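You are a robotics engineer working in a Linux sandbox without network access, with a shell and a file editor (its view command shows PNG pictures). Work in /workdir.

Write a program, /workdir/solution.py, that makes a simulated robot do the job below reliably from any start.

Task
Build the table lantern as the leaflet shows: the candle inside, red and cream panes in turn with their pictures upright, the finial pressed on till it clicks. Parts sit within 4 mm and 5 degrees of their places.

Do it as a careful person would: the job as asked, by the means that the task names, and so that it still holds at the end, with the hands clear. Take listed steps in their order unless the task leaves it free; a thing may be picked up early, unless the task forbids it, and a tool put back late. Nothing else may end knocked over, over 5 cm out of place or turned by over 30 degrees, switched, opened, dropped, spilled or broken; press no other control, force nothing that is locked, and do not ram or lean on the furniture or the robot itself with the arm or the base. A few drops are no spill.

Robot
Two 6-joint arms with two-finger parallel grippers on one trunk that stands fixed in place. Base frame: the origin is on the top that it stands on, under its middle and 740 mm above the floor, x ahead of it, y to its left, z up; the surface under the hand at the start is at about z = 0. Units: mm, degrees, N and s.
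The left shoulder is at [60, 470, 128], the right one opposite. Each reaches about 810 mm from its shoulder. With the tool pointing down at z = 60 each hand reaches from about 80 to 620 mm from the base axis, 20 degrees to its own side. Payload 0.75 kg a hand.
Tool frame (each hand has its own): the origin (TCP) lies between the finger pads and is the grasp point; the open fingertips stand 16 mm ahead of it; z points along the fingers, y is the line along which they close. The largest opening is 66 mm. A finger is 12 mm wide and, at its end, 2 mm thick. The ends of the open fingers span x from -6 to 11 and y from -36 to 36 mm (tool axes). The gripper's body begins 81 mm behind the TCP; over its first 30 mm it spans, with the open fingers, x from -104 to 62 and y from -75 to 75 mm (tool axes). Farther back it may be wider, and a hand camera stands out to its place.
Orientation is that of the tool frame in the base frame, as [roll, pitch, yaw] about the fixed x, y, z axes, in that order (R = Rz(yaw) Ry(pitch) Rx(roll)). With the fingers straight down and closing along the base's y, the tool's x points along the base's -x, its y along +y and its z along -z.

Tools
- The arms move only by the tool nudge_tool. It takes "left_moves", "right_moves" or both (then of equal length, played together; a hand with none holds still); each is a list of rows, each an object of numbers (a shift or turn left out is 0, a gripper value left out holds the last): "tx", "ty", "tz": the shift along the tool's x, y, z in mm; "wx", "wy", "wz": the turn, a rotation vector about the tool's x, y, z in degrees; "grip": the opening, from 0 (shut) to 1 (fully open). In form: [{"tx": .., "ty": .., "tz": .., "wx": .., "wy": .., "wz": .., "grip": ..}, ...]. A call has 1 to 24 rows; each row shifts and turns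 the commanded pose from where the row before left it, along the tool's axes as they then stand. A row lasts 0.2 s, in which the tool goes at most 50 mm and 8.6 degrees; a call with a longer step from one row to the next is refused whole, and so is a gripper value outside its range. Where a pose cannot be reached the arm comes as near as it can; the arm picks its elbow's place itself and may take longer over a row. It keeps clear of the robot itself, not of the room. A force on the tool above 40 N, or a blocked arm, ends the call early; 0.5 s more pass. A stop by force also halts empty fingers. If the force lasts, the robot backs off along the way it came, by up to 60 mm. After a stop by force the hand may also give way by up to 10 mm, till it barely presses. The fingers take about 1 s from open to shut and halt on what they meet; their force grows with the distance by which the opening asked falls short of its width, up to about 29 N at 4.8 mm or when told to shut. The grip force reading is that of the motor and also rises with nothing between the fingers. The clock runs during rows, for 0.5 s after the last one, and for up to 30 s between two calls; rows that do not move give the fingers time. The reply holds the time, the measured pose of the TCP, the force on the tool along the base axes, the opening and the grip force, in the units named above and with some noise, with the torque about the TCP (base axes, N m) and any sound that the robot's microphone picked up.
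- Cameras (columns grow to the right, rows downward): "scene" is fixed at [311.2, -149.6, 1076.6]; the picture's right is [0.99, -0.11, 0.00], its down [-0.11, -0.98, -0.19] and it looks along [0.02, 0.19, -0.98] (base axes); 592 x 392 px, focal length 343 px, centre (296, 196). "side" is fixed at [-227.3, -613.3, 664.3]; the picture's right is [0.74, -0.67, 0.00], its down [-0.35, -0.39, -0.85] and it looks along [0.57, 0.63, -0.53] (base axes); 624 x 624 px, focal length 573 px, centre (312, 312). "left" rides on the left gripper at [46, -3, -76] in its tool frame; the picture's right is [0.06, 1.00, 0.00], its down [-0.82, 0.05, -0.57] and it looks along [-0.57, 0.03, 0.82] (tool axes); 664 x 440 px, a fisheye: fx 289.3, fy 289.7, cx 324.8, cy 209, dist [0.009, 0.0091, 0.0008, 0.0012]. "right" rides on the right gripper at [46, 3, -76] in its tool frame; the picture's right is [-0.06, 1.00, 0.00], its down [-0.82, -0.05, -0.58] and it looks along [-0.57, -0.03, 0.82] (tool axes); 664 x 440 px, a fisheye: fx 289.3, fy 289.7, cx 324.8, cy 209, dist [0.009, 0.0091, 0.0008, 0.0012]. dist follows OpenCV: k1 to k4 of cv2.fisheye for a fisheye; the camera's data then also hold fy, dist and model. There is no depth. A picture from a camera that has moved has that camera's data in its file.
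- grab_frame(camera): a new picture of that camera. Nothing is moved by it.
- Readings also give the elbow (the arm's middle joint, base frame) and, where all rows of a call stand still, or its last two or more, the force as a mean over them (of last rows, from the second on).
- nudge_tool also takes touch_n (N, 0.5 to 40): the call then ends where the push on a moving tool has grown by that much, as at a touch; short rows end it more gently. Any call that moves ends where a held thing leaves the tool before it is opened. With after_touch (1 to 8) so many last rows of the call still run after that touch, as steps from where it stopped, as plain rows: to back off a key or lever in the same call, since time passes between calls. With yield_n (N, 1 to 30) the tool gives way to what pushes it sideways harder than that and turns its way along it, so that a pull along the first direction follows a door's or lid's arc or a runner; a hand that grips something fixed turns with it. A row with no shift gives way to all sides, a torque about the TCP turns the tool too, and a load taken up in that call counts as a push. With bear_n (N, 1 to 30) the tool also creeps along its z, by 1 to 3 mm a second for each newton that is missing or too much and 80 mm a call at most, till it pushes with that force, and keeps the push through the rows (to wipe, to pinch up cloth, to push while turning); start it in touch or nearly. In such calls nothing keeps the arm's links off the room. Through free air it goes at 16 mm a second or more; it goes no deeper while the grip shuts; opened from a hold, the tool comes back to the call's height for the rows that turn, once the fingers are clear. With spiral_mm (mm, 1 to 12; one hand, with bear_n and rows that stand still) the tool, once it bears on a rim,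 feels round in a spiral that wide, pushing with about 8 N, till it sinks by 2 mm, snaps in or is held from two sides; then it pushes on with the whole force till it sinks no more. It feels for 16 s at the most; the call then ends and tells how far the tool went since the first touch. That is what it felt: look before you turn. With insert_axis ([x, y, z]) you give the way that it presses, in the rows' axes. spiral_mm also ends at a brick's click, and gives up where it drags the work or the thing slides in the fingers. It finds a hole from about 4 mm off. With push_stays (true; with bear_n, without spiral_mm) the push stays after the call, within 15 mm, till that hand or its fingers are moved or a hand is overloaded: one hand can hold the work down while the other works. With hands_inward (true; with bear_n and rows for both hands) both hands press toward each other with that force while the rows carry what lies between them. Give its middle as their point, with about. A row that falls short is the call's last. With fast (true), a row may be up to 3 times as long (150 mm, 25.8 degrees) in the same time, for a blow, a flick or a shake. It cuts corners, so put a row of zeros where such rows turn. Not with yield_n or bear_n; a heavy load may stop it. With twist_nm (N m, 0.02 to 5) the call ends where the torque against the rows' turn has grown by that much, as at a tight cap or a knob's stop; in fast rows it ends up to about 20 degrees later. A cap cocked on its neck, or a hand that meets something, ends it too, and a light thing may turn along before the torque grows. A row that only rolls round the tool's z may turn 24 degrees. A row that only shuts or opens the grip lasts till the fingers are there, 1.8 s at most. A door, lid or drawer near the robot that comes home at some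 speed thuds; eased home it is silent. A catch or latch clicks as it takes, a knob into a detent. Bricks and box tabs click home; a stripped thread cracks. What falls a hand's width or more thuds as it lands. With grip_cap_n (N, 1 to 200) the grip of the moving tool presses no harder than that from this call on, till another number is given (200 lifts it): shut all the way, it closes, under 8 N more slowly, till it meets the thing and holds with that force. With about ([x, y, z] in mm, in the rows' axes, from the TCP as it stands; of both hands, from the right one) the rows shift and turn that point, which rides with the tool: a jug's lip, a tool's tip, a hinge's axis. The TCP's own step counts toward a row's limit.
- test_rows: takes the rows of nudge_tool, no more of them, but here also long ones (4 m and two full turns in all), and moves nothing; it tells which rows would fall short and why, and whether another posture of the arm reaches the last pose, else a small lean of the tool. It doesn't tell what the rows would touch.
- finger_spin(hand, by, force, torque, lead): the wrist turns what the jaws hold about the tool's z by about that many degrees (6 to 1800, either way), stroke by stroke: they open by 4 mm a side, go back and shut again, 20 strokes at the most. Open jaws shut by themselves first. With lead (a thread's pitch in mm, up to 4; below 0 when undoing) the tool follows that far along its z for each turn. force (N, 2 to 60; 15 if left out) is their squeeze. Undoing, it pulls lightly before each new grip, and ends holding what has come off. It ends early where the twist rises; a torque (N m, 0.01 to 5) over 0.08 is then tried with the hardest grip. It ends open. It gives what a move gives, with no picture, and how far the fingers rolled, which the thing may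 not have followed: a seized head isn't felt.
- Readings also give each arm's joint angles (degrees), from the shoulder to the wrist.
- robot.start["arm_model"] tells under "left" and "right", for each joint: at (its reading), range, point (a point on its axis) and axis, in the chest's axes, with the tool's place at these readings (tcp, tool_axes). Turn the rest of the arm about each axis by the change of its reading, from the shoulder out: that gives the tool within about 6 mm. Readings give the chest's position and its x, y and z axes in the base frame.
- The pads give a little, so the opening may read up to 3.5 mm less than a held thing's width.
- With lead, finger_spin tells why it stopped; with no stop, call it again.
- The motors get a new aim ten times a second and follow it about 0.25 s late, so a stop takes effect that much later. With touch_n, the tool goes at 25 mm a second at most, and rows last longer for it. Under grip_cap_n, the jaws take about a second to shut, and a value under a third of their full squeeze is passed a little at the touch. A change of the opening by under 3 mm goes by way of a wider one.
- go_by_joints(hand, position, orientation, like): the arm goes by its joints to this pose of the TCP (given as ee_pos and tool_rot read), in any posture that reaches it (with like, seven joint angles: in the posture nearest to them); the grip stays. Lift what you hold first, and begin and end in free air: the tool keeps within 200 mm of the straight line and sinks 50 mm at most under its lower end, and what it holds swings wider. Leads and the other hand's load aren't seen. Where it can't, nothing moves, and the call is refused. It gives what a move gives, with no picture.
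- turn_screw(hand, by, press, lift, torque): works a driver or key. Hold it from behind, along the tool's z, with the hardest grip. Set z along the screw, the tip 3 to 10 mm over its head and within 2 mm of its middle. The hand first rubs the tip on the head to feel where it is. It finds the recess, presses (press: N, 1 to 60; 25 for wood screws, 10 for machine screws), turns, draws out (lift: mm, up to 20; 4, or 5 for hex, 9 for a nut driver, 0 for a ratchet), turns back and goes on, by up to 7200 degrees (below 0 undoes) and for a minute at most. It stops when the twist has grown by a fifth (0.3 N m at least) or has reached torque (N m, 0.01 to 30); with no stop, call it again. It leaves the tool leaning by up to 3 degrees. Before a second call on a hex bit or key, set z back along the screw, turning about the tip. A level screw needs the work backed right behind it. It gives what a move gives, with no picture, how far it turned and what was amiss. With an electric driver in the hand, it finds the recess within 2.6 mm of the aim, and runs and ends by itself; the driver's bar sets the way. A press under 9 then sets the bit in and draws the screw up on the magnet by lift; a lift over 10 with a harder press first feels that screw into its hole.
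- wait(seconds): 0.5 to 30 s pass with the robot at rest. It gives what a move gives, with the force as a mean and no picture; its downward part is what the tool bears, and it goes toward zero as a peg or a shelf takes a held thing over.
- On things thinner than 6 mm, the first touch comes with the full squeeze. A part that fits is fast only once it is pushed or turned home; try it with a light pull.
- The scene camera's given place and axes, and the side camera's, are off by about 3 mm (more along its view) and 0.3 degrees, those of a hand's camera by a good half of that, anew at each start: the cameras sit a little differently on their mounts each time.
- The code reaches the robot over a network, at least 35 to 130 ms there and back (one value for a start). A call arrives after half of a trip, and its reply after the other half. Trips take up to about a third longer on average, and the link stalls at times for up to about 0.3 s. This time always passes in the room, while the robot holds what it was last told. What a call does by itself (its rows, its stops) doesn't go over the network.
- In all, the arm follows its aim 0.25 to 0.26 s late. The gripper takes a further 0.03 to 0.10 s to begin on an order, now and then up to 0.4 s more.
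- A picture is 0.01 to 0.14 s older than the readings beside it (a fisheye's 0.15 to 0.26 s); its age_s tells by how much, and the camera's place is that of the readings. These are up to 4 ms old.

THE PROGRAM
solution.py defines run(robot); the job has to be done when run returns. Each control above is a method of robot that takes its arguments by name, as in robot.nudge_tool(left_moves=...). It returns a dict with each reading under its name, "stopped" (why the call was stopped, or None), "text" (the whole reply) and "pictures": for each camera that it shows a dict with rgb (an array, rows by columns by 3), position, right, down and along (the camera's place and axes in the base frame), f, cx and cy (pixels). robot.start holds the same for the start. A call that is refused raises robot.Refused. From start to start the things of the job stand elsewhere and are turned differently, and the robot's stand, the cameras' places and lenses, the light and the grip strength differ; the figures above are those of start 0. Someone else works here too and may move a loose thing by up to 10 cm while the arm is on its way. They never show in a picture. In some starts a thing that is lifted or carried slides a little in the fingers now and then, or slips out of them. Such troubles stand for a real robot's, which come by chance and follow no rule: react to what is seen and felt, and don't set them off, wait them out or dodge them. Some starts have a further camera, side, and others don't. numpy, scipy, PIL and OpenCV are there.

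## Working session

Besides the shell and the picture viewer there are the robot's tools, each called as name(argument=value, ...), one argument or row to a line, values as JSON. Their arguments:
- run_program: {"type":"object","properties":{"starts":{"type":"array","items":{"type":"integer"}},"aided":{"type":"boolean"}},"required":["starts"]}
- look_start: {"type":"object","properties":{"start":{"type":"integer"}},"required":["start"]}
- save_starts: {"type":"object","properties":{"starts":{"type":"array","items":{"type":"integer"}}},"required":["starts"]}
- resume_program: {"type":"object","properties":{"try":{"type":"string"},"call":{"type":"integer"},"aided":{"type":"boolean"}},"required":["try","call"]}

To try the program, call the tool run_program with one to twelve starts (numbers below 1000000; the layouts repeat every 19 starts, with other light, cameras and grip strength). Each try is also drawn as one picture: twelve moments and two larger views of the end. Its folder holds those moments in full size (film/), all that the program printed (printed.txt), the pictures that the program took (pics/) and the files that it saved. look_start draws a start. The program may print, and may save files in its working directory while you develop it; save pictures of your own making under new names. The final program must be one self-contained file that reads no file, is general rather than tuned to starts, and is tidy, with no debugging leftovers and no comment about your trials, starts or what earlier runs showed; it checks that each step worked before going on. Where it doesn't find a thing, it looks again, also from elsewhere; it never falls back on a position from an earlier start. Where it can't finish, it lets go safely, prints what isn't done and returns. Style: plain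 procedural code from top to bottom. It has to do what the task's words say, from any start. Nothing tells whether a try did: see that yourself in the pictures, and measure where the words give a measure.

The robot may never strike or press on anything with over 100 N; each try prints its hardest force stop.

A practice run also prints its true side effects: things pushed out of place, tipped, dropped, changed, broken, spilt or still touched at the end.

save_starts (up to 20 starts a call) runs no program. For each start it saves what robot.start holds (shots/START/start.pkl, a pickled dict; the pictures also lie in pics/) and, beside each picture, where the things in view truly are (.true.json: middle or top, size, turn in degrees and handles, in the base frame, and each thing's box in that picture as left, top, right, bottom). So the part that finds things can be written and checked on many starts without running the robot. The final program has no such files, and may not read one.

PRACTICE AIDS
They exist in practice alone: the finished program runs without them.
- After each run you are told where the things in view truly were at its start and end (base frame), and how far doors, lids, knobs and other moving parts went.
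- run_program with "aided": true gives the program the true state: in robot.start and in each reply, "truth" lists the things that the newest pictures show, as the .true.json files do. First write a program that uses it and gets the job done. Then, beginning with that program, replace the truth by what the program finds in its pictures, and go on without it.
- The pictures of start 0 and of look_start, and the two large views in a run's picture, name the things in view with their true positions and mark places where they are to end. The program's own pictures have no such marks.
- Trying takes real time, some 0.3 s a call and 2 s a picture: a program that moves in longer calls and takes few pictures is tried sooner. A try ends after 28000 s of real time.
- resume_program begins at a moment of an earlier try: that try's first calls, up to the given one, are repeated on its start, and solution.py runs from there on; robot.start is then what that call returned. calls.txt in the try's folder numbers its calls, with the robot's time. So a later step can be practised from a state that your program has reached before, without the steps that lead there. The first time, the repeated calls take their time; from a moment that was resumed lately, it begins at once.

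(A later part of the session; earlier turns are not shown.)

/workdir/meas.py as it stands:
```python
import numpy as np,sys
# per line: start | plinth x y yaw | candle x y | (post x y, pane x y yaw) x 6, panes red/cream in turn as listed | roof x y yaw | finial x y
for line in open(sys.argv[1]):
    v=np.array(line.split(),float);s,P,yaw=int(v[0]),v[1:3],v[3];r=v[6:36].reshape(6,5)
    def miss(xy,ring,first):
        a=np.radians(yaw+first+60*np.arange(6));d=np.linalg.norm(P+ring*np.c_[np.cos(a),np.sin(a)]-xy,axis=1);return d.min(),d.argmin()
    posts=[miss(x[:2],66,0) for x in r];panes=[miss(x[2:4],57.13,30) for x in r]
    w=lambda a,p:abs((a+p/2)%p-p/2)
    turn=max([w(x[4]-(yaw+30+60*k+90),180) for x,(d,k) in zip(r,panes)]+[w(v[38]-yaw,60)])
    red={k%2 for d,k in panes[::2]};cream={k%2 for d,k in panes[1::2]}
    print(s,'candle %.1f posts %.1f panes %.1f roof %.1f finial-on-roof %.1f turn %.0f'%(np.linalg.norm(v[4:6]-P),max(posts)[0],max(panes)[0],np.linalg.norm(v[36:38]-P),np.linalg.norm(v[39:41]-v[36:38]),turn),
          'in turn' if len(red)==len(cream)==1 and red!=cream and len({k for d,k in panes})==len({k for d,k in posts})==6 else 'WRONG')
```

run_program(
  starts=[4013,4014,4015,4016,4017,4018,4019,4020,4021,4022,4023,4024],
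  aided=false,
)

```text
start 4013: the program ran to its end; ended at 1056 s after 788 calls; force stops 0; side effects: none; picture: runs/029_start4013/film.png
truly, at the start (base frame, mm): lantern plinth middle [367.0, 33.0, 13.0], turned -64.0 degrees; battery candle middle [164.0, 56.0, 38.0], turned 98.0 degrees; lantern post middle [291.0, 422.0, 69.0], turned -90.0 degrees; red pane middle [396.0, 400.0, 62.0], turned -90.0 degrees; lantern post middle [291.0, 377.0, 69.0], turned -90.0 degrees; cream pane middle [486.0, 400.0, 62.0], turned -90.0 degrees; lantern post middle [291.0, 332.0, 69.0], turned -90.0 degrees; red pane middle [396.0, 310.0, 62.0], turned -90.0 degrees; lantern post middle [291.0, 287.0, 69.0], turned -90.0 degrees; cream pane middle [486.0, 310.0, 62.0], turned -90.0 degrees; lantern post middle [291.0, 242.0, 69.0], turned -90.0 degrees; red pane middle [396.0, 220.0, 62.0], turned -90.0 degrees; lantern post middle [291.0, 197.0, 69.0], turned -90.0 degrees; cream pane middle [486.0, 220.0, 62.0], turned -90.0 degrees; lantern roof middle [425.0, -219.0, 41.0], turned 100.0 degrees; brass finial middle [201.0, -138.0, 20.0], turned 74.0 degrees
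truly, at the end (base frame, mm): lantern plinth middle [286.0, 41.0, 13.0], turned -63.0 degrees; battery candle middle [285.0, 42.0, 48.0], turned 94.0 degrees; lantern post middle [256.0, 100.0, 76.0], turned 132.0 degrees; red pane middle [236.0, 74.0, 67.0], turned -123.0 degrees; lantern post middle [220.0, 45.0, 76.0], turned 132.0 degrees; cream pane middle [289.0, 99.0, 67.0], turned 177.0 degrees; lantern post middle [322.0, 96.0, 76.0], turned 161.0 degrees; red pane middle [337.0, 67.0, 67.0], turned -64.0 degrees; lantern post middle [249.0, -14.0, 76.0], turned -94.0 degrees; cream pane middle [235.0, 16.0, 67.0], turned 117.0 degrees; lantern post middle [351.0, 37.0, 76.0], turned -123.0 degrees; red pane middle [282.0, -16.0, 67.0], turned 177.0 degrees; lantern post middle [315.0, -18.0, 76.0], turned -108.0 degrees; cream pane middle [333.0, 10.0, 67.0], turned -123.0 degrees; lantern roof middle [286.0, 40.0, 162.0], turned 117.0 degrees; brass finial middle [286.0, 40.0, 204.0], turned 159.0 degrees
Trying again: the finial slipped out of the fingers.
Trying again: the finial slipped out of the fingers.
Trying again: the finial is not where it was.
The lantern is built.

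start 4014: the program ran to its end; ended at 942 s after 696 calls; force stops 0; side effects: none; picture: runs/029_start4014/film.png
truly, at the start (base frame, mm): lantern plinth middle [292.0, -24.0, 13.0], turned -98.0 degrees; battery candle middle [-4.0, -183.0, 38.0], turned 149.0 degrees; lantern post middle [191.0, 372.0, 69.0], turned -90.0 degrees; red pane middle [296.0, 350.0, 62.0], turned -90.0 degrees; lantern post middle [191.0, 327.0, 69.0], turned -90.0 degrees; cream pane middle [386.0, 350.0, 62.0], turned -90.0 degrees; lantern post middle [191.0, 282.0, 69.0], turned -90.0 degrees; red pane middle [296.0, 260.0, 62.0], turned -90.0 degrees; lantern post middle [191.0, 237.0, 69.0], turned -90.0 degrees; cream pane middle [386.0, 260.0, 62.0], turned -90.0 degrees; lantern post middle [191.0, 192.0, 69.0], turned -90.0 degrees; red pane middle [296.0, 170.0, 62.0], turned -90.0 degrees; lantern post middle [191.0, 147.0, 69.0], turned -90.0 degrees; cream pane middle [386.0, 170.0, 62.0], turned -90.0 degrees; lantern roof middle [323.0, -280.0, 41.0], turned -90.0 degrees; brass finial middle [71.0, -139.0, 20.0], turned 82.0 degrees
truly, at the end (base frame, mm): lantern plinth middle [245.0, 23.0, 13.0], turned -97.0 degrees; battery candle middle [244.0, 23.0, 48.0], turned 166.0 degrees; lantern post middle [253.0, 89.0, 76.0], turned -23.0 degrees; red pane middle [279.0, 69.0, 67.0], turned -37.0 degrees; lantern post middle [192.0, 63.0, 76.0], turned 8.0 degrees; cream pane middle [223.0, 76.0, 67.0], turned -157.0 degrees; lantern post middle [306.0, 49.0, 76.0], turned 23.0 degrees; red pane middle [186.0, 31.0, 67.0], turned -97.0 degrees; lantern post middle [183.0, -2.0, 76.0], turned -8.0 degrees; cream pane middle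 [299.0, 16.0, 67.0], turned -97.0 degrees; lantern post middle [297.0, -17.0, 76.0], turned -142.0 degrees; red pane middle [267.0, -32.0, 67.0], turned 23.0 degrees; lantern post middle [236.0, -42.0, 76.0], turned -142.0 degrees; cream pane middle [209.0, -24.0, 67.0], turned 143.0 degrees; lantern roof middle [244.0, 24.0, 162.0], turned -37.0 degrees; brass finial middle [244.0, 24.0, 204.0], turned 90.0 degrees
The lantern is built.

start 4015: the program ran to its end; ended at 964 s after 685 calls; force stops 0; side effects: none; picture: runs/029_start4015/film.png
truly, at the start (base frame, mm): lantern plinth middle [229.0, -12.0, 13.0], turned -20.0 degrees; battery candle middle [-12.0, -195.0, 38.0], turned -121.0 degrees; lantern post middle [191.0, 372.0, 69.0], turned -90.0 degrees; red pane middle [296.0, 350.0, 62.0], turned -90.0 degrees; lantern post middle [191.0, 327.0, 69.0], turned -90.0 degrees; cream pane middle [386.0, 350.0, 62.0], turned -90.0 degrees; lantern post middle [191.0, 282.0, 69.0], turned -90.0 degrees; red pane middle [296.0, 260.0, 62.0], turned -90.0 degrees; lantern post middle [191.0, 237.0, 69.0], turned -90.0 degrees; cream pane middle [386.0, 260.0, 62.0], turned -90.0 degrees; lantern post middle [191.0, 192.0, 69.0], turned -90.0 degrees; red pane middle [296.0, 170.0, 62.0], turned -90.0 degrees; lantern post middle [191.0, 147.0, 69.0], turned -90.0 degrees; cream pane middle [386.0, 170.0, 62.0], turned -90.0 degrees; lantern roof middle [323.0, -280.0, 41.0], turned -90.0 degrees; brass finial middle [204.0, -281.0, 25.0], turned 78.0 degrees
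truly, at the end (base frame, mm): lantern plinth middle [222.0, 17.0, 13.0], turned -22.0 degrees; battery candle middle [221.0, 18.0, 48.0], turned -69.0 degrees; lantern post middle [213.0, 83.0, 76.0], turned -22.0 degrees; red pane middle [188.0, 61.0, 67.0], turned 38.0 degrees; lantern post middle [161.0, 42.0, 76.0], turned -7.0 degrees; cream pane middle [244.0, 72.0, 67.0], turned 158.0 degrees; lantern post middle [274.0, 58.0, 76.0], turned 7.0 degrees; red pane middle [281.0, 26.0, 67.0], turned -82.0 degrees; lantern post middle [170.0, -23.0, 76.0], turned -7.0 degrees; cream pane middle [165.0, 9.0, 67.0], turned -82.0 degrees; lantern post middle [283.0, -8.0, 76.0], turned 119.0 degrees; red pane middle [199.0, -38.0, 67.0], turned -22.0 degrees; lantern post middle [230.0, -48.0, 76.0], turned 158.0 degrees; cream pane middle [257.0, -28.0, 67.0], turned -142.0 degrees; lantern roof middle [221.0, 17.0, 162.0], turned -82.0 degrees; brass finial middle [221.0, 17.0, 204.0], turned -170.0 degrees
The lantern is built.

start 4016: the program ran to its end; ended at 933 s after 642 calls; force stops 0; side effects: none; picture: runs/029_start4016/film.png
truly, at the start (base frame, mm): lantern plinth middle [252.0, -3.0, 13.0], turned 174.0 degrees; battery candle middle [53.0, -82.0, 38.0], turned 32.0 degrees; lantern post middle [141.0, 372.0, 69.0], turned -90.0 degrees; red pane middle [246.0, 350.0, 62.0], turned -90.0 degrees; lantern post middle [141.0, 327.0, 69.0], turned -90.0 degrees; cream pane middle [336.0, 350.0, 62.0], turned -90.0 degrees; lantern post middle [141.0, 282.0, 69.0], turned -90.0 degrees; red pane middle [246.0, 260.0, 62.0], turned -90.0 degrees; lantern post middle [141.0, 237.0, 69.0], turned -90.0 degrees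; cream pane middle [336.0, 260.0, 62.0], turned -90.0 degrees; lantern post middle [141.0, 192.0, 69.0], turned -90.0 degrees; red pane middle [246.0, 170.0, 62.0], turned -90.0 degrees; lantern post middle [141.0, 147.0, 69.0], turned -90.0 degrees; cream pane middle [336.0, 170.0, 62.0], turned -90.0 degrees; lantern roof middle [273.0, -280.0, 41.0], turned -90.0 degrees; brass finial middle [20.0, -293.0, 20.0], turned -38.0 degrees
truly, at the end (base frame, mm): lantern plinth middle [221.0, 20.0, 13.0], turned 173.0 degrees; battery candle middle [221.0, 19.0, 48.0], turned 23.0 degrees; lantern post middle [196.0, 81.0, 76.0], turned -37.0 degrees; red pane middle [174.0, 56.0, 67.0], turned 53.0 degrees; lantern post middle [261.0, 73.0, 76.0], turned 23.0 degrees; cream pane middle [228.0, 75.0, 67.0], turned 173.0 degrees; lantern post middle [156.0, 28.0, 76.0], turned 7.0 degrees; red pane middle [276.0, 43.0, 67.0], turned 113.0 degrees; lantern post middle [287.0, 12.0, 76.0], turned -7.0 degrees; cream pane middle [168.0, -2.0, 67.0], turned 112.0 degrees; lantern post middle [181.0, -32.0, 76.0], turned 23.0 degrees; red pane middle [214.0, -37.0, 67.0], turned -7.0 degrees; lantern post middle [247.0, -41.0, 76.0], turned 8.0 degrees; cream pane middle [267.0, -15.0, 67.0], turned -127.0 degrees; lantern roof middle [222.0, 20.0, 162.0], turned 173.0 degrees; brass finial middle [222.0, 20.0, 204.0], turned 179.0 degrees
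The lantern is built.

start 4017: the program ran to its end; ended at 905 s after 673 calls; force stops 0; side effects: none; picture: runs/029_start4017/film.png
truly, at the start (base frame, mm): lantern plinth middle [260.0, -19.0, 13.0], turned 1.0 degrees; battery candle middle [90.0, -164.0, 38.0], turned -127.0 degrees; lantern post middle [166.0, 365.0, 69.0], turned -88.0 degrees; red pane middle [272.0, 346.0, 62.0], turned -88.0 degrees; lantern post middle [168.0, 320.0, 69.0], turned -88.0 degrees; cream pane middle [362.0, 349.0, 62.0], turned -88.0 degrees; lantern post middle [169.0, 275.0, 69.0], turned -88.0 degrees; red pane middle [274.0, 256.0, 62.0], turned -88.0 degrees; lantern post middle [170.0, 230.0, 69.0], turned -88.0 degrees; cream pane middle [364.0, 259.0, 62.0], turned -88.0 degrees; lantern post middle [171.0, 185.0, 69.0], turned -88.0 degrees; red pane middle [277.0, 166.0, 62.0], turned -88.0 degrees; lantern post middle [173.0, 140.0, 69.0], turned -88.0 degrees; cream pane middle [367.0, 169.0, 62.0], turned -88.0 degrees; lantern roof middle [323.0, -280.0, 41.0], turned -90.0 degrees; brass finial middle [111.0, -299.0, 20.0], turned -130.0 degrees
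truly, at the end (base frame, mm): lantern plinth middle [231.0, 18.0, 13.0], turned 2.0 degrees; battery candle middle [232.0, 18.0, 48.0], turned -126.0 degrees; lantern post middle [197.0, 75.0, 76.0], turned -43.0 degrees; red pane middle [181.0, 46.0, 67.0], turned 62.0 degrees; lantern post middle [263.0, 76.0, 76.0], turned 31.0 degrees; cream pane middle [230.0, 74.0, 67.0], turned -178.0 degrees; lantern post middle [165.0, 16.0, 76.0], turned 2.0 degrees; red pane middle [280.0, 49.0, 67.0], turned -58.0 degrees; lantern post middle [297.0, 20.0, 76.0], turned 2.0 degrees; cream pane middle [183.0, -12.0, 67.0], turned 122.0 degrees; lantern post middle [200.0, -40.0, 76.0], turned 32.0 degrees; red pane middle [233.0, -41.0, 67.0], turned 2.0 degrees; lantern post middle [266.0, -38.0, 76.0], turned -178.0 degrees; cream pane middle [282.0, -8.0, 67.0], turned -118.0 degrees; lantern roof middle [233.0, 18.0, 162.0], turned -118.0 degrees; brass finial middle [233.0, 18.0, 204.0], turned 127.0 degrees
The lantern is built.

start 4018: the program ran to its end; ended at 1001 s after 718 calls; force stops 0; side effects: none; picture: runs/029_start4018/film.png
truly, at the start (base frame, mm): lantern plinth middle [272.0, -28.0, 13.0], turned -81.0 degrees; battery candle middle [56.0, -157.0, 38.0], turned -116.0 degrees; lantern post middle [141.0, 372.0, 69.0], turned -90.0 degrees; red pane middle [246.0, 350.0, 62.0], turned -90.0 degrees; lantern post middle [141.0, 327.0, 69.0], turned -90.0 degrees; cream pane middle [336.0, 350.0, 62.0], turned -90.0 degrees; lantern post middle [141.0, 282.0, 69.0], turned -90.0 degrees; red pane middle [246.0, 260.0, 62.0], turned -90.0 degrees; lantern post middle [141.0, 237.0, 69.0], turned -90.0 degrees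; cream pane middle [336.0, 260.0, 62.0], turned -90.0 degrees; lantern post middle [141.0, 192.0, 69.0], turned -90.0 degrees; red pane middle [246.0, 170.0, 62.0], turned -90.0 degrees; lantern post middle [141.0, 147.0, 69.0], turned -90.0 degrees; cream pane middle [336.0, 170.0, 62.0], turned -90.0 degrees; lantern roof middle [273.0, -280.0, 41.0], turned -90.0 degrees; brass finial middle [81.0, -48.0, 20.0], turned 145.0 degrees
truly, at the end (base frame, mm): lantern plinth middle [232.0, 20.0, 13.0], turned -81.0 degrees; battery candle middle [232.0, 19.0, 48.0], turned -171.0 degrees; lantern post middle [222.0, 85.0, 76.0], turned -39.0 degrees; red pane middle [196.0, 64.0, 67.0], turned 39.0 degrees; lantern post middle [171.0, 43.0, 76.0], turned 24.0 degrees; cream pane middle [252.0, 73.0, 67.0], turned 159.0 degrees; lantern post middle [284.0, 61.0, 76.0], turned 39.0 degrees; red pane middle [291.0, 28.0, 67.0], turned 99.0 degrees; lantern post middle [181.0, -22.0, 76.0], turned 24.0 degrees; cream pane middle [176.0, 11.0, 67.0], turned -81.0 degrees; lantern post middle [294.0, -4.0, 76.0], turned -21.0 degrees; red pane middle [212.0, -34.0, 67.0], turned -21.0 degrees; lantern post middle [242.0, -45.0, 76.0], turned 9.0 degrees; cream pane middle [267.0, -23.0, 67.0], turned -141.0 degrees; lantern roof middle [233.0, 19.0, 162.0], turned -22.0 degrees; brass finial middle [233.0, 19.0, 204.0], turned 90.0 degrees
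Trying again: the finial is not where it was.
The lantern is built.

start 4019: the program ran to its end; ended at 992 s after 734 calls; force stops 0; side effects: none; picture: runs/029_start4019/film.png
truly, at the start (base frame, mm): lantern plinth middle [385.0, 3.0, 13.0], turned 87.0 degrees; battery candle middle [122.0, -240.0, 38.0], turned 74.0 degrees; lantern post middle [241.0, 372.0, 69.0], turned -90.0 degrees; red pane middle [346.0, 350.0, 62.0], turned -90.0 degrees; lantern post middle [241.0, 327.0, 69.0], turned -90.0 degrees; cream pane middle [436.0, 350.0, 62.0], turned -90.0 degrees; lantern post middle [241.0, 282.0, 69.0], turned -90.0 degrees; red pane middle [346.0, 260.0, 62.0], turned -90.0 degrees; lantern post middle [241.0, 237.0, 69.0], turned -90.0 degrees; cream pane middle [436.0, 260.0, 62.0], turned -90.0 degrees; lantern post middle [241.0, 192.0, 69.0], turned -90.0 degrees; red pane middle [346.0, 170.0, 62.0], turned -90.0 degrees; lantern post middle [241.0, 147.0, 69.0], turned -90.0 degrees; cream pane middle [436.0, 170.0, 62.0], turned -90.0 degrees; lantern roof middle [375.0, -347.0, 41.0], turned 179.0 degrees; brass finial middle [158.0, 43.0, 20.0], turned -41.0 degrees
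truly, at the end (base frame, mm): lantern plinth middle [228.0, 20.0, 13.0], turned 85.0 degrees; battery candle middle [227.0, 21.0, 48.0], turned -129.0 degrees; lantern post middle [234.0, 86.0, 76.0], turned -36.0 degrees; red pane middle [261.0, 67.0, 67.0], turned 145.0 degrees; lantern post middle [174.0, 58.0, 76.0], turned -36.0 degrees; cream pane middle [204.0, 72.0, 67.0], turned -155.0 degrees; lantern post middle [288.0, 48.0, 76.0], turned -20.0 degrees; red pane middle [168.0, 26.0, 67.0], turned -95.0 degrees; lantern post middle [167.0, -7.0, 76.0], turned -36.0 degrees; cream pane middle [282.0, 15.0, 67.0], turned -95.0 degrees; lantern post middle [281.0, -18.0, 76.0], turned -156.0 degrees; red pane middle [252.0, -34.0, 67.0], turned -156.0 degrees; lantern post middle [221.0, -45.0, 76.0], turned -149.0 degrees; cream pane middle [194.0, -26.0, 67.0], turned 145.0 degrees; lantern roof middle [227.0, 20.0, 162.0], turned -155.0 degrees; brass finial middle [227.0, 20.0, 204.0], turned 177.0 degrees
The lantern is built.

start 4020: the program ran to its end; ended at 899 s after 662 calls; force stops 0; side effects: none; picture: runs/029_start4020/film.png
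truly, at the start (base frame, mm): lantern plinth middle [173.0, 41.0, 13.0], turned -29.0 degrees; battery candle middle [239.0, -129.0, 43.0], turned -109.0 degrees; lantern post middle [241.0, 422.0, 69.0], turned -90.0 degrees; red pane middle [346.0, 400.0, 62.0], turned -90.0 degrees; lantern post middle [241.0, 377.0, 69.0], turned -90.0 degrees; cream pane middle [436.0, 400.0, 62.0], turned -90.0 degrees; lantern post middle [241.0, 332.0, 69.0], turned -90.0 degrees; red pane middle [346.0, 310.0, 62.0], turned -90.0 degrees; lantern post middle [241.0, 287.0, 69.0], turned -90.0 degrees; cream pane middle [436.0, 310.0, 62.0], turned -90.0 degrees; lantern post middle [241.0, 242.0, 69.0], turned -90.0 degrees; red pane middle [346.0, 220.0, 62.0], turned -90.0 degrees; lantern post middle [241.0, 197.0, 69.0], turned -90.0 degrees; cream pane middle [436.0, 220.0, 62.0], turned -90.0 degrees; lantern roof middle [373.0, -230.0, 41.0], turned -90.0 degrees; brass finial middle [11.0, -154.0, 20.0], turned 60.0 degrees
truly, at the end (base frame, mm): lantern plinth middle [187.0, 43.0, 13.0], turned -29.0 degrees; battery candle middle [186.0, 44.0, 48.0], turned -92.0 degrees; lantern post middle [186.0, 110.0, 76.0], turned -59.0 degrees; red pane middle [214.0, 91.0, 67.0], turned 151.0 degrees; lantern post middle [129.0, 75.0, 76.0], turned -59.0 degrees; cream pane middle [157.0, 94.0, 67.0], turned -149.0 degrees; lantern post middle [244.0, 78.0, 76.0], turned -29.0 degrees; red pane middle [128.0, 42.0, 67.0], turned 91.0 degrees; lantern post middle [131.0, 9.0, 76.0], turned -104.0 degrees; cream pane middle [244.0, 45.0, 67.0], turned -89.0 degrees; lantern post middle [245.0, 12.0, 76.0], turned -133.0 degrees; red pane middle [218.0, -7.0,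 67.0], turned -149.0 degrees; lantern post middle [188.0, -23.0, 76.0], turned -119.0 degrees; cream pane middle [158.0, -9.0, 67.0], turned 151.0 degrees; lantern roof middle [187.0, 44.0, 162.0], turned -29.0 degrees; brass finial middle [187.0, 44.0, 204.0], turned 142.0 degrees
The lantern is built.

start 4021: the program ran to its end; ended at 988 s after 741 calls; force stops 0; side effects: none; picture: runs/029_start4021/film.png
truly, at the start (base frame, mm): lantern plinth middle [356.0, 37.0, 13.0], turned -92.0 degrees; battery candle middle [204.0, -277.0, 43.0], turned 103.0 degrees; lantern post middle [241.0, 422.0, 69.0], turned -90.0 degrees; red pane middle [346.0, 400.0, 62.0], turned -90.0 degrees; lantern post middle [241.0, 377.0, 69.0], turned -90.0 degrees; cream pane middle [436.0, 400.0, 62.0], turned -90.0 degrees; lantern post middle [241.0, 332.0, 69.0], turned -90.0 degrees; red pane middle [346.0, 310.0, 62.0], turned -90.0 degrees; lantern post middle [241.0, 287.0, 69.0], turned -90.0 degrees; cream pane middle [436.0, 310.0, 62.0], turned -90.0 degrees; lantern post middle [241.0, 242.0, 69.0], turned -90.0 degrees; red pane middle [346.0, 220.0, 62.0], turned -90.0 degrees; lantern post middle [241.0, 197.0, 69.0], turned -90.0 degrees; cream pane middle [436.0, 220.0, 62.0], turned -90.0 degrees; lantern roof middle [355.0, -248.0, 41.0], turned -97.0 degrees; brass finial middle [219.0, -55.0, 20.0], turned 9.0 degrees
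truly, at the end (base frame, mm): lantern plinth middle [285.0, 47.0, 13.0], turned -91.0 degrees; battery candle middle [285.0, 46.0, 48.0], turned -169.0 degrees; lantern post middle [286.0, 113.0, 76.0], turned 149.0 degrees; red pane middle [257.0, 97.0, 67.0], turned -150.0 degrees; lantern post middle [229.0, 80.0, 76.0], turned 134.0 degrees; cream pane middle [314.0, 96.0, 67.0], turned 149.0 degrees; lantern post middle [342.0, 79.0, 76.0], turned 164.0 degrees; red pane middle [342.0, 46.0, 67.0], turned -91.0 degrees; lantern post middle [227.0, 15.0, 76.0], turned 164.0 degrees; cream pane middle [228.0, 47.0, 67.0], turned -91.0 degrees; lantern post middle [342.0, 13.0, 76.0], turned -76.0 degrees; red pane middle [256.0, -2.0, 67.0], turned 149.0 degrees; lantern post middle [284.0, -19.0, 76.0], turned -136.0 degrees; cream pane middle [313.0, -3.0, 67.0], turned -151.0 degrees; lantern roof middle [284.0, 47.0, 162.0], turned -31.0 degrees; brass finial middle [284.0, 47.0, 204.0], turned -38.0 degrees
The lantern is built.

start 4022: the program ran to its end; ended at 940 s after 674 calls; force stops 0; side effects: none; picture: runs/029_start4022/film.png
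truly, at the start (base frame, mm): lantern plinth middle [197.0, -17.0, 13.0], turned 106.0 degrees; battery candle middle [357.0, -7.0, 38.0], turned 83.0 degrees; lantern post middle [177.0, 367.0, 69.0], turned -88.0 degrees; red pane middle [283.0, 348.0, 62.0], turned -88.0 degrees; lantern post middle [178.0, 322.0, 69.0], turned -88.0 degrees; cream pane middle [373.0, 350.0, 62.0], turned -88.0 degrees; lantern post middle [180.0, 277.0, 69.0], turned -88.0 degrees; red pane middle [285.0, 258.0, 62.0], turned -88.0 degrees; lantern post middle [181.0, 232.0, 69.0], turned -88.0 degrees; cream pane middle [375.0, 260.0, 62.0], turned -88.0 degrees; lantern post middle [182.0, 187.0, 69.0], turned -88.0 degrees; red pane middle [288.0, 168.0, 62.0], turned -88.0 degrees; lantern post middle [183.0, 142.0, 69.0], turned -88.0 degrees; cream pane middle [378.0, 170.0, 62.0], turned -88.0 degrees; lantern roof middle [323.0, -280.0, 41.0], turned -90.0 degrees; brass finial middle [85.0, -242.0, 20.0], turned 30.0 degrees
truly, at the end (base frame, mm): lantern plinth middle [203.0, 5.0, 13.0], turned 104.0 degrees; battery candle middle [203.0, 5.0, 48.0], turned 67.0 degrees; lantern post middle [187.0, 69.0, 76.0], turned -31.0 degrees; red pane middle [164.0, 46.0, 67.0], turned 44.0 degrees; lantern post middle [140.0, 23.0, 76.0], turned -1.0 degrees; cream pane middle [219.0, 57.0, 67.0], turned 164.0 degrees; lantern post middle [251.0, 51.0, 76.0], turned 29.0 degrees; red pane middle [259.0, 19.0, 67.0], turned 104.0 degrees; lantern post middle [156.0, -41.0, 76.0], turned 29.0 degrees; cream pane middle [148.0, -9.0, 67.0], turned 104.0 degrees; lantern post middle [267.0, -13.0, 76.0], turned -16.0 degrees; red pane middle [187.0, -52.0, 67.0], turned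 -16.0 degrees; lantern post middle [219.0, -59.0, 76.0], turned -167.0 degrees; cream pane middle [243.0, -37.0, 67.0], turned -136.0 degrees; lantern roof middle [204.0, 4.0, 162.0], turned -76.0 degrees; brass finial middle [204.0, 4.0, 204.0], turned 103.0 degrees
Trying again: the post 2 does not go into its place.
The lantern is built.

start 4023: the program ran to its end; ended at 885 s after 653 calls; force stops 0; side effects: none; picture: runs/029_start4023/film.png
truly, at the start (base frame, mm): lantern plinth middle [184.0, 33.0, 13.0], turned -25.0 degrees; battery candle middle [143.0, -148.0, 38.0], turned 14.0 degrees; lantern post middle [241.0, 422.0, 69.0], turned -90.0 degrees; red pane middle [346.0, 400.0, 62.0], turned -90.0 degrees; lantern post middle [241.0, 377.0, 69.0], turned -90.0 degrees; cream pane middle [436.0, 400.0, 62.0], turned -90.0 degrees; lantern post middle [241.0, 332.0, 69.0], turned -90.0 degrees; red pane middle [346.0, 310.0, 62.0], turned -90.0 degrees; lantern post middle [241.0, 287.0, 69.0], turned -90.0 degrees; cream pane middle [436.0, 310.0, 62.0], turned -90.0 degrees; lantern post middle [241.0, 242.0, 69.0], turned -90.0 degrees; red pane middle [346.0, 220.0, 62.0], turned -90.0 degrees; lantern post middle [241.0, 197.0, 69.0], turned -90.0 degrees; cream pane middle [436.0, 220.0, 62.0], turned -90.0 degrees; lantern roof middle [373.0, -230.0, 41.0], turned -90.0 degrees; brass finial middle [388.0, 76.0, 20.0], turned 88.0 degrees
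truly, at the end (base frame, mm): lantern plinth middle [184.0, 33.0, 13.0], turned -25.0 degrees; battery candle middle [184.0, 33.0, 48.0], turned 19.0 degrees; lantern post middle [179.0, 99.0, 76.0], turned -40.0 degrees; red pane middle [151.0, 82.0, 67.0], turned -145.0 degrees; lantern post middle [125.0, 61.0, 76.0], turned -41.0 degrees; cream pane middle [208.0, 85.0, 67.0], turned 155.0 degrees; lantern post middle [239.0, 71.0, 76.0], turned -26.0 degrees; red pane middle [243.0, 38.0, 67.0], turned -85.0 degrees; lantern post middle [130.0, -4.0, 76.0], turned 79.0 degrees; cream pane middle [129.0, 29.0, 67.0], turned 95.0 degrees; lantern post middle [244.0, 5.0, 76.0], turned -130.0 degrees; red pane middle [159.0, -20.0, 67.0], turned 155.0 degrees; lantern post middle [190.0, -32.0, 76.0], turned -114.0 degrees; cream pane middle [217.0, -14.0, 67.0], turned -145.0 degrees; lantern roof middle [183.0, 33.0, 162.0], turned -85.0 degrees; brass finial middle [183.0, 33.0, 204.0], turned 86.0 degrees
Trying again: the roof slipped out of the fingers.
The lantern is built.

start 4024: the program ran to its end; ended at 888 s after 653 calls; force stops 0; side effects: none; picture: runs/029_start4024/film.png
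truly, at the start (base frame, mm): lantern plinth middle [263.0, 35.0, 13.0], turned 100.0 degrees; battery candle middle [185.0, -327.0, 43.0], turned 40.0 degrees; lantern post middle [191.0, 422.0, 69.0], turned -90.0 degrees; red pane middle [296.0, 400.0, 62.0], turned -90.0 degrees; lantern post middle [191.0, 377.0, 69.0], turned -90.0 degrees; cream pane middle [386.0, 400.0, 62.0], turned -90.0 degrees; lantern post middle [191.0, 332.0, 69.0], turned -90.0 degrees; red pane middle [296.0, 310.0, 62.0], turned -90.0 degrees; lantern post middle [191.0, 287.0, 69.0], turned -90.0 degrees; cream pane middle [386.0, 310.0, 62.0], turned -90.0 degrees; lantern post middle [191.0, 242.0, 69.0], turned -90.0 degrees; red pane middle [296.0, 220.0, 62.0], turned -90.0 degrees; lantern post middle [191.0, 197.0, 69.0], turned -90.0 degrees; cream pane middle [386.0, 220.0, 62.0], turned -90.0 degrees; lantern roof middle [327.0, -275.0, 41.0], turned 86.0 degrees; brass finial middle [96.0, -104.0, 20.0], turned 140.0 degrees
truly, at the end (base frame, mm): lantern plinth middle [263.0, 35.0, 13.0], turned 100.0 degrees; battery candle middle [264.0, 36.0, 48.0], turned 170.0 degrees; lantern post middle [252.0, 100.0, 76.0], turned -35.0 degrees; red pane middle [227.0, 79.0, 67.0], turned -140.0 degrees; lantern post middle [201.0, 58.0, 76.0], turned -35.0 degrees; cream pane middle [283.0, 87.0, 67.0], turned 160.0 degrees; lantern post middle [314.0, 77.0, 76.0], turned -6.0 degrees; red pane middle [322.0, 46.0, 67.0], turned -80.0 degrees; lantern post middle [212.0, -7.0, 76.0], turned 12.0 degrees; cream pane middle [207.0, 26.0, 67.0], turned -80.0 degrees; lantern post middle [325.0, 12.0, 76.0], turned -19.0 degrees; red pane middle [243.0, -18.0, 67.0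], turned -20.0 degrees; lantern post middle [274.0, -30.0, 76.0], turned -6.0 degrees; cream pane middle [300.0, -8.0, 67.0], turned -140.0 degrees; lantern roof middle [264.0, 34.0, 162.0], turned 100.0 degrees; brass finial middle [264.0, 34.0, 204.0], turned 137.0 degrees
Trying again: the post 4 does not go into its place.
The lantern is built.
```

```bash
cd /workdir && cat > m029.txt <<'EOF'
4013 286 41 -63 285 42 256 100 236 74 -123 220 45 289 99 177 322 96 337 67 -64 249 -14 235 16 117 351 37 282 -16 177 315 -18 333 10 -123 286 40 117 286 40
4014 245 23 -97 244 23 253 89 279 69 -37 192 63 223 76 -157 306 49 186 31 -97 183 -2 299 16 -97 297 -17 267 -32 23 236 -42 209 -24 143 244 24 -37 244 24
4015 222 17 -22 221 18 213 83 188 61 38 161 42 244 72 158 274 58 281 26 -82 170 -23 165 9 -82 283 -8 199 -38 -22 230 -48 257 -28 -142 221 17 -82 221 17
4016 221 20 173 221 19 196 81 174 56 53 261 73 228 75 173 156 28 276 43 113 287 12 168 -2 112 181 -32 214 -37 -7 247 -41 267 -15 -127 222 20 173 222 20
4017 231 18 2 232 18 197 75 181 46 62 263 76 230 74 -178 165 16 280 49 -58 297 20 183 -12 122 200 -40 233 -41 2 266 -38 282 -8 -118 233 18 -118 233 18
4018 232 20 -81 232 19 222 85 196 64 39 171 43 252 73 159 284 61 291 28 99 181 -22 176 11 -81 294 -4 212 -34 -21 242 -45 267 -23 -141 233 19 -22 233 19
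4019 228 20 85 227 21 234 86 261 67 145 174 58 204 72 -155 288 48 168 26 -95 167 -7 282 15 -95 281 -18 252 -34 -156 221 -45 194 -26 145 227 20 -155 227 20
4020 187 43 -29 186 44 186 110 214 91 151 129 75 157 94 -149 244 78 128 42 91 131 9 244 45 -89 245 12 218 -7 -149 188 -23 158 -9 151 187 44 -29 187 44
4021 285 47 -91 285 46 286 113 257 97 -150 229 80 314 96 149 342 79 342 46 -91 227 15 228 47 -91 342 13 256 -2 149 284 -19 313 -3 -151 284 47 -31 284 47
4022 203 5 104 203 5 187 69 164 46 44 140 23 219 57 164 251 51 259 19 104 156 -41 148 -9 104 267 -13 187 -52 -16 219 -59 243 -37 -136 204 4 -76 204 4
4023 184 33 -25 184 33 179 99 151 82 -145 125 61 208 85 155 239 71 243 38 -85 130 -4 129 29 95 244 5 159 -20 155 190 -32 217 -14 -145 183 33 -85 183 33
4024 263 35 100 264 36 252 100 227 79 -140 201 58 283 87 160 314 77 322 46 -80 212 -7 207 26 -80 325 12 243 -18 -20 274 -30 300 -8 -140 264 34 100 264 34
EOF
python3 meas.py m029.txt; md5sum solution.py; for s in 4013 4018 4023; do echo "== $s"; cat runs/029_start$s/printed.txt; grep -n -i "left the tool\|thud\|stopped" runs/029_start$s/calls.txt | cut -c1-220 | head; done; head -c 600 runs/029_start4013/calls.txt
```

```text
4013 candle 1.4 posts 1.1 panes 2.8 roof 1.0 finial-on-roof 0.0 turn 1 in turn
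4014 candle 1.0 posts 1.5 panes 2.7 roof 1.4 finial-on-roof 0.0 turn 0 in turn
4015 candle 1.4 posts 1.2 panes 2.6 roof 1.0 finial-on-roof 0.0 turn 0 in turn
4016 candle 1.0 posts 0.8 panes 2.5 roof 1.0 finial-on-roof 0.0 turn 1 in turn
4017 candle 1.0 posts 1.4 panes 1.9 roof 2.0 finial-on-roof 0.0 turn 0 in turn
4018 candle 1.0 posts 0.9 panes 2.7 roof 1.4 finial-on-roof 0.0 turn 1 in turn
4019 candle 1.4 posts 1.5 panes 3.3 roof 1.0 finial-on-roof 0.0 turn 1 in turn
4020 candle 1.4 posts 1.1 panes 2.4 roof 1.0 finial-on-roof 0.0 turn 0 in turn
4021 candle 1.0 posts 1.1 panes 1.0 roof 1.0 finial-on-roof 0.0 turn 1 in turn
4022 candle 0.0 posts 0.6 panes 2.9 roof 1.4 finial-on-roof 0.0 turn 0 in turn
4023 candle 0.0 posts 0.9 panes 2.2 roof 1.0 finial-on-roof 0.0 turn 0 in turn
4024 candle 1.4 posts 0.6 panes 2.9 roof 1.4 finial-on-roof 0.0 turn 0 in turn
6e20593d4eab6ac9c741eee74f1b8931  solution.py
== 4013
Trying again: the finial slipped out of the fingers.
Trying again: the finial slipped out of the fingers.
Trying again: the finial is not where it was.
The lantern is built.
== 4018
Trying again: the finial is not where it was.
The lantern is built.
== 4023
Trying again: the roof slipped out of the fingers.
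The lantern is built.
1 2.0 s nudge_tool
2 3.2 s nudge_tool
3 6.7 s nudge_tool
4 6.8 s grab_frame
5 12.2 s nudge_tool
6 13.3 s wait
7 13.4 s grab_frame
8 17.8 s nudge_tool
9 21.6 s nudge_tool
10 22.7 s wait
11 22.8 s grab_frame
12 25.1 s nudge_tool
13 26.2 s wait
14 26.3 s grab_frame
15 29.4 s nudge_tool
16 30.4 s wait
17 30.5 s grab_frame
18 33.6 s nudge_tool
19 34.7 s wait
20 34.8 s grab_frame
21 38.1 s nudge_tool
22 41.4 s nudge_tool
23 42.5 s wait
24 42.5 s grab_frame
25 45.8 s nudge_tool
26 46.9 s wait
27 47.0 s grab_frame
28 52.2 s nudge_tool
29 53.3 s wait
30 53.4 s grab_frame
31 56.1 s nudge_tool
32 57.2 s 
```

View /workdir/runs/029_start4013/film.png

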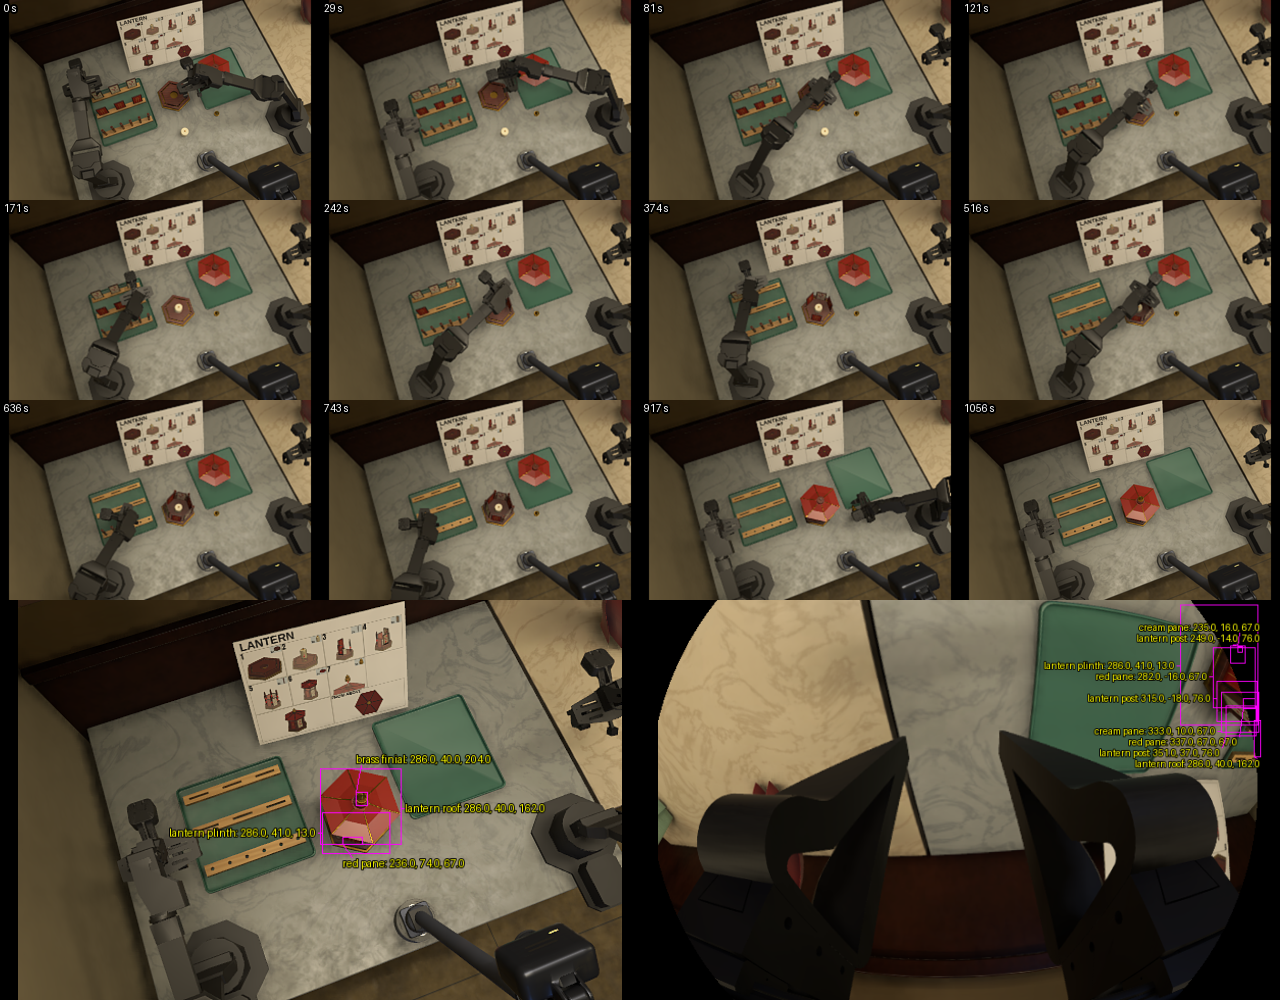

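View /workdir/runs/029_start4023/film.png

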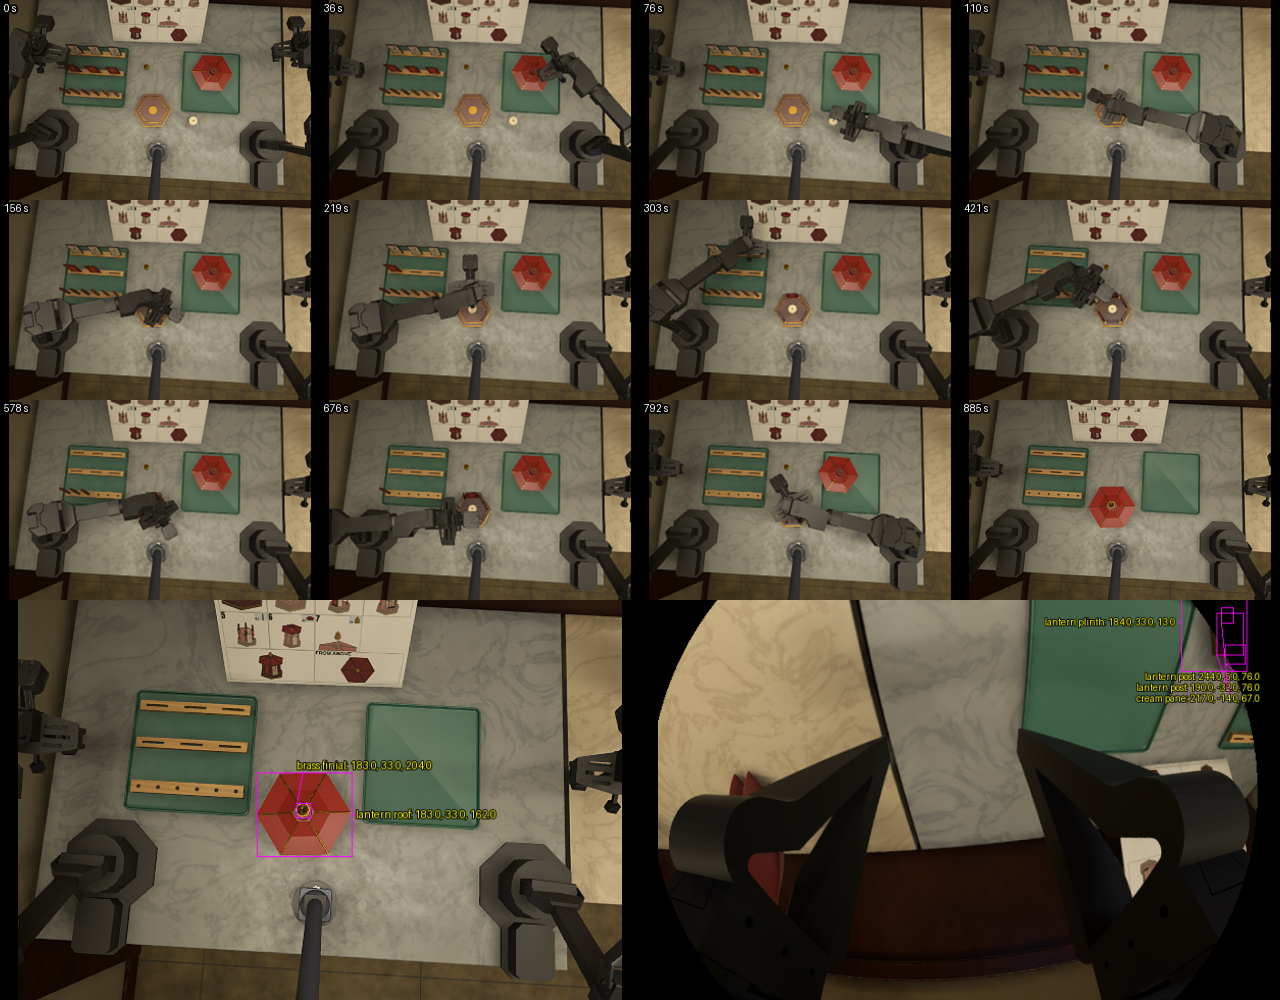

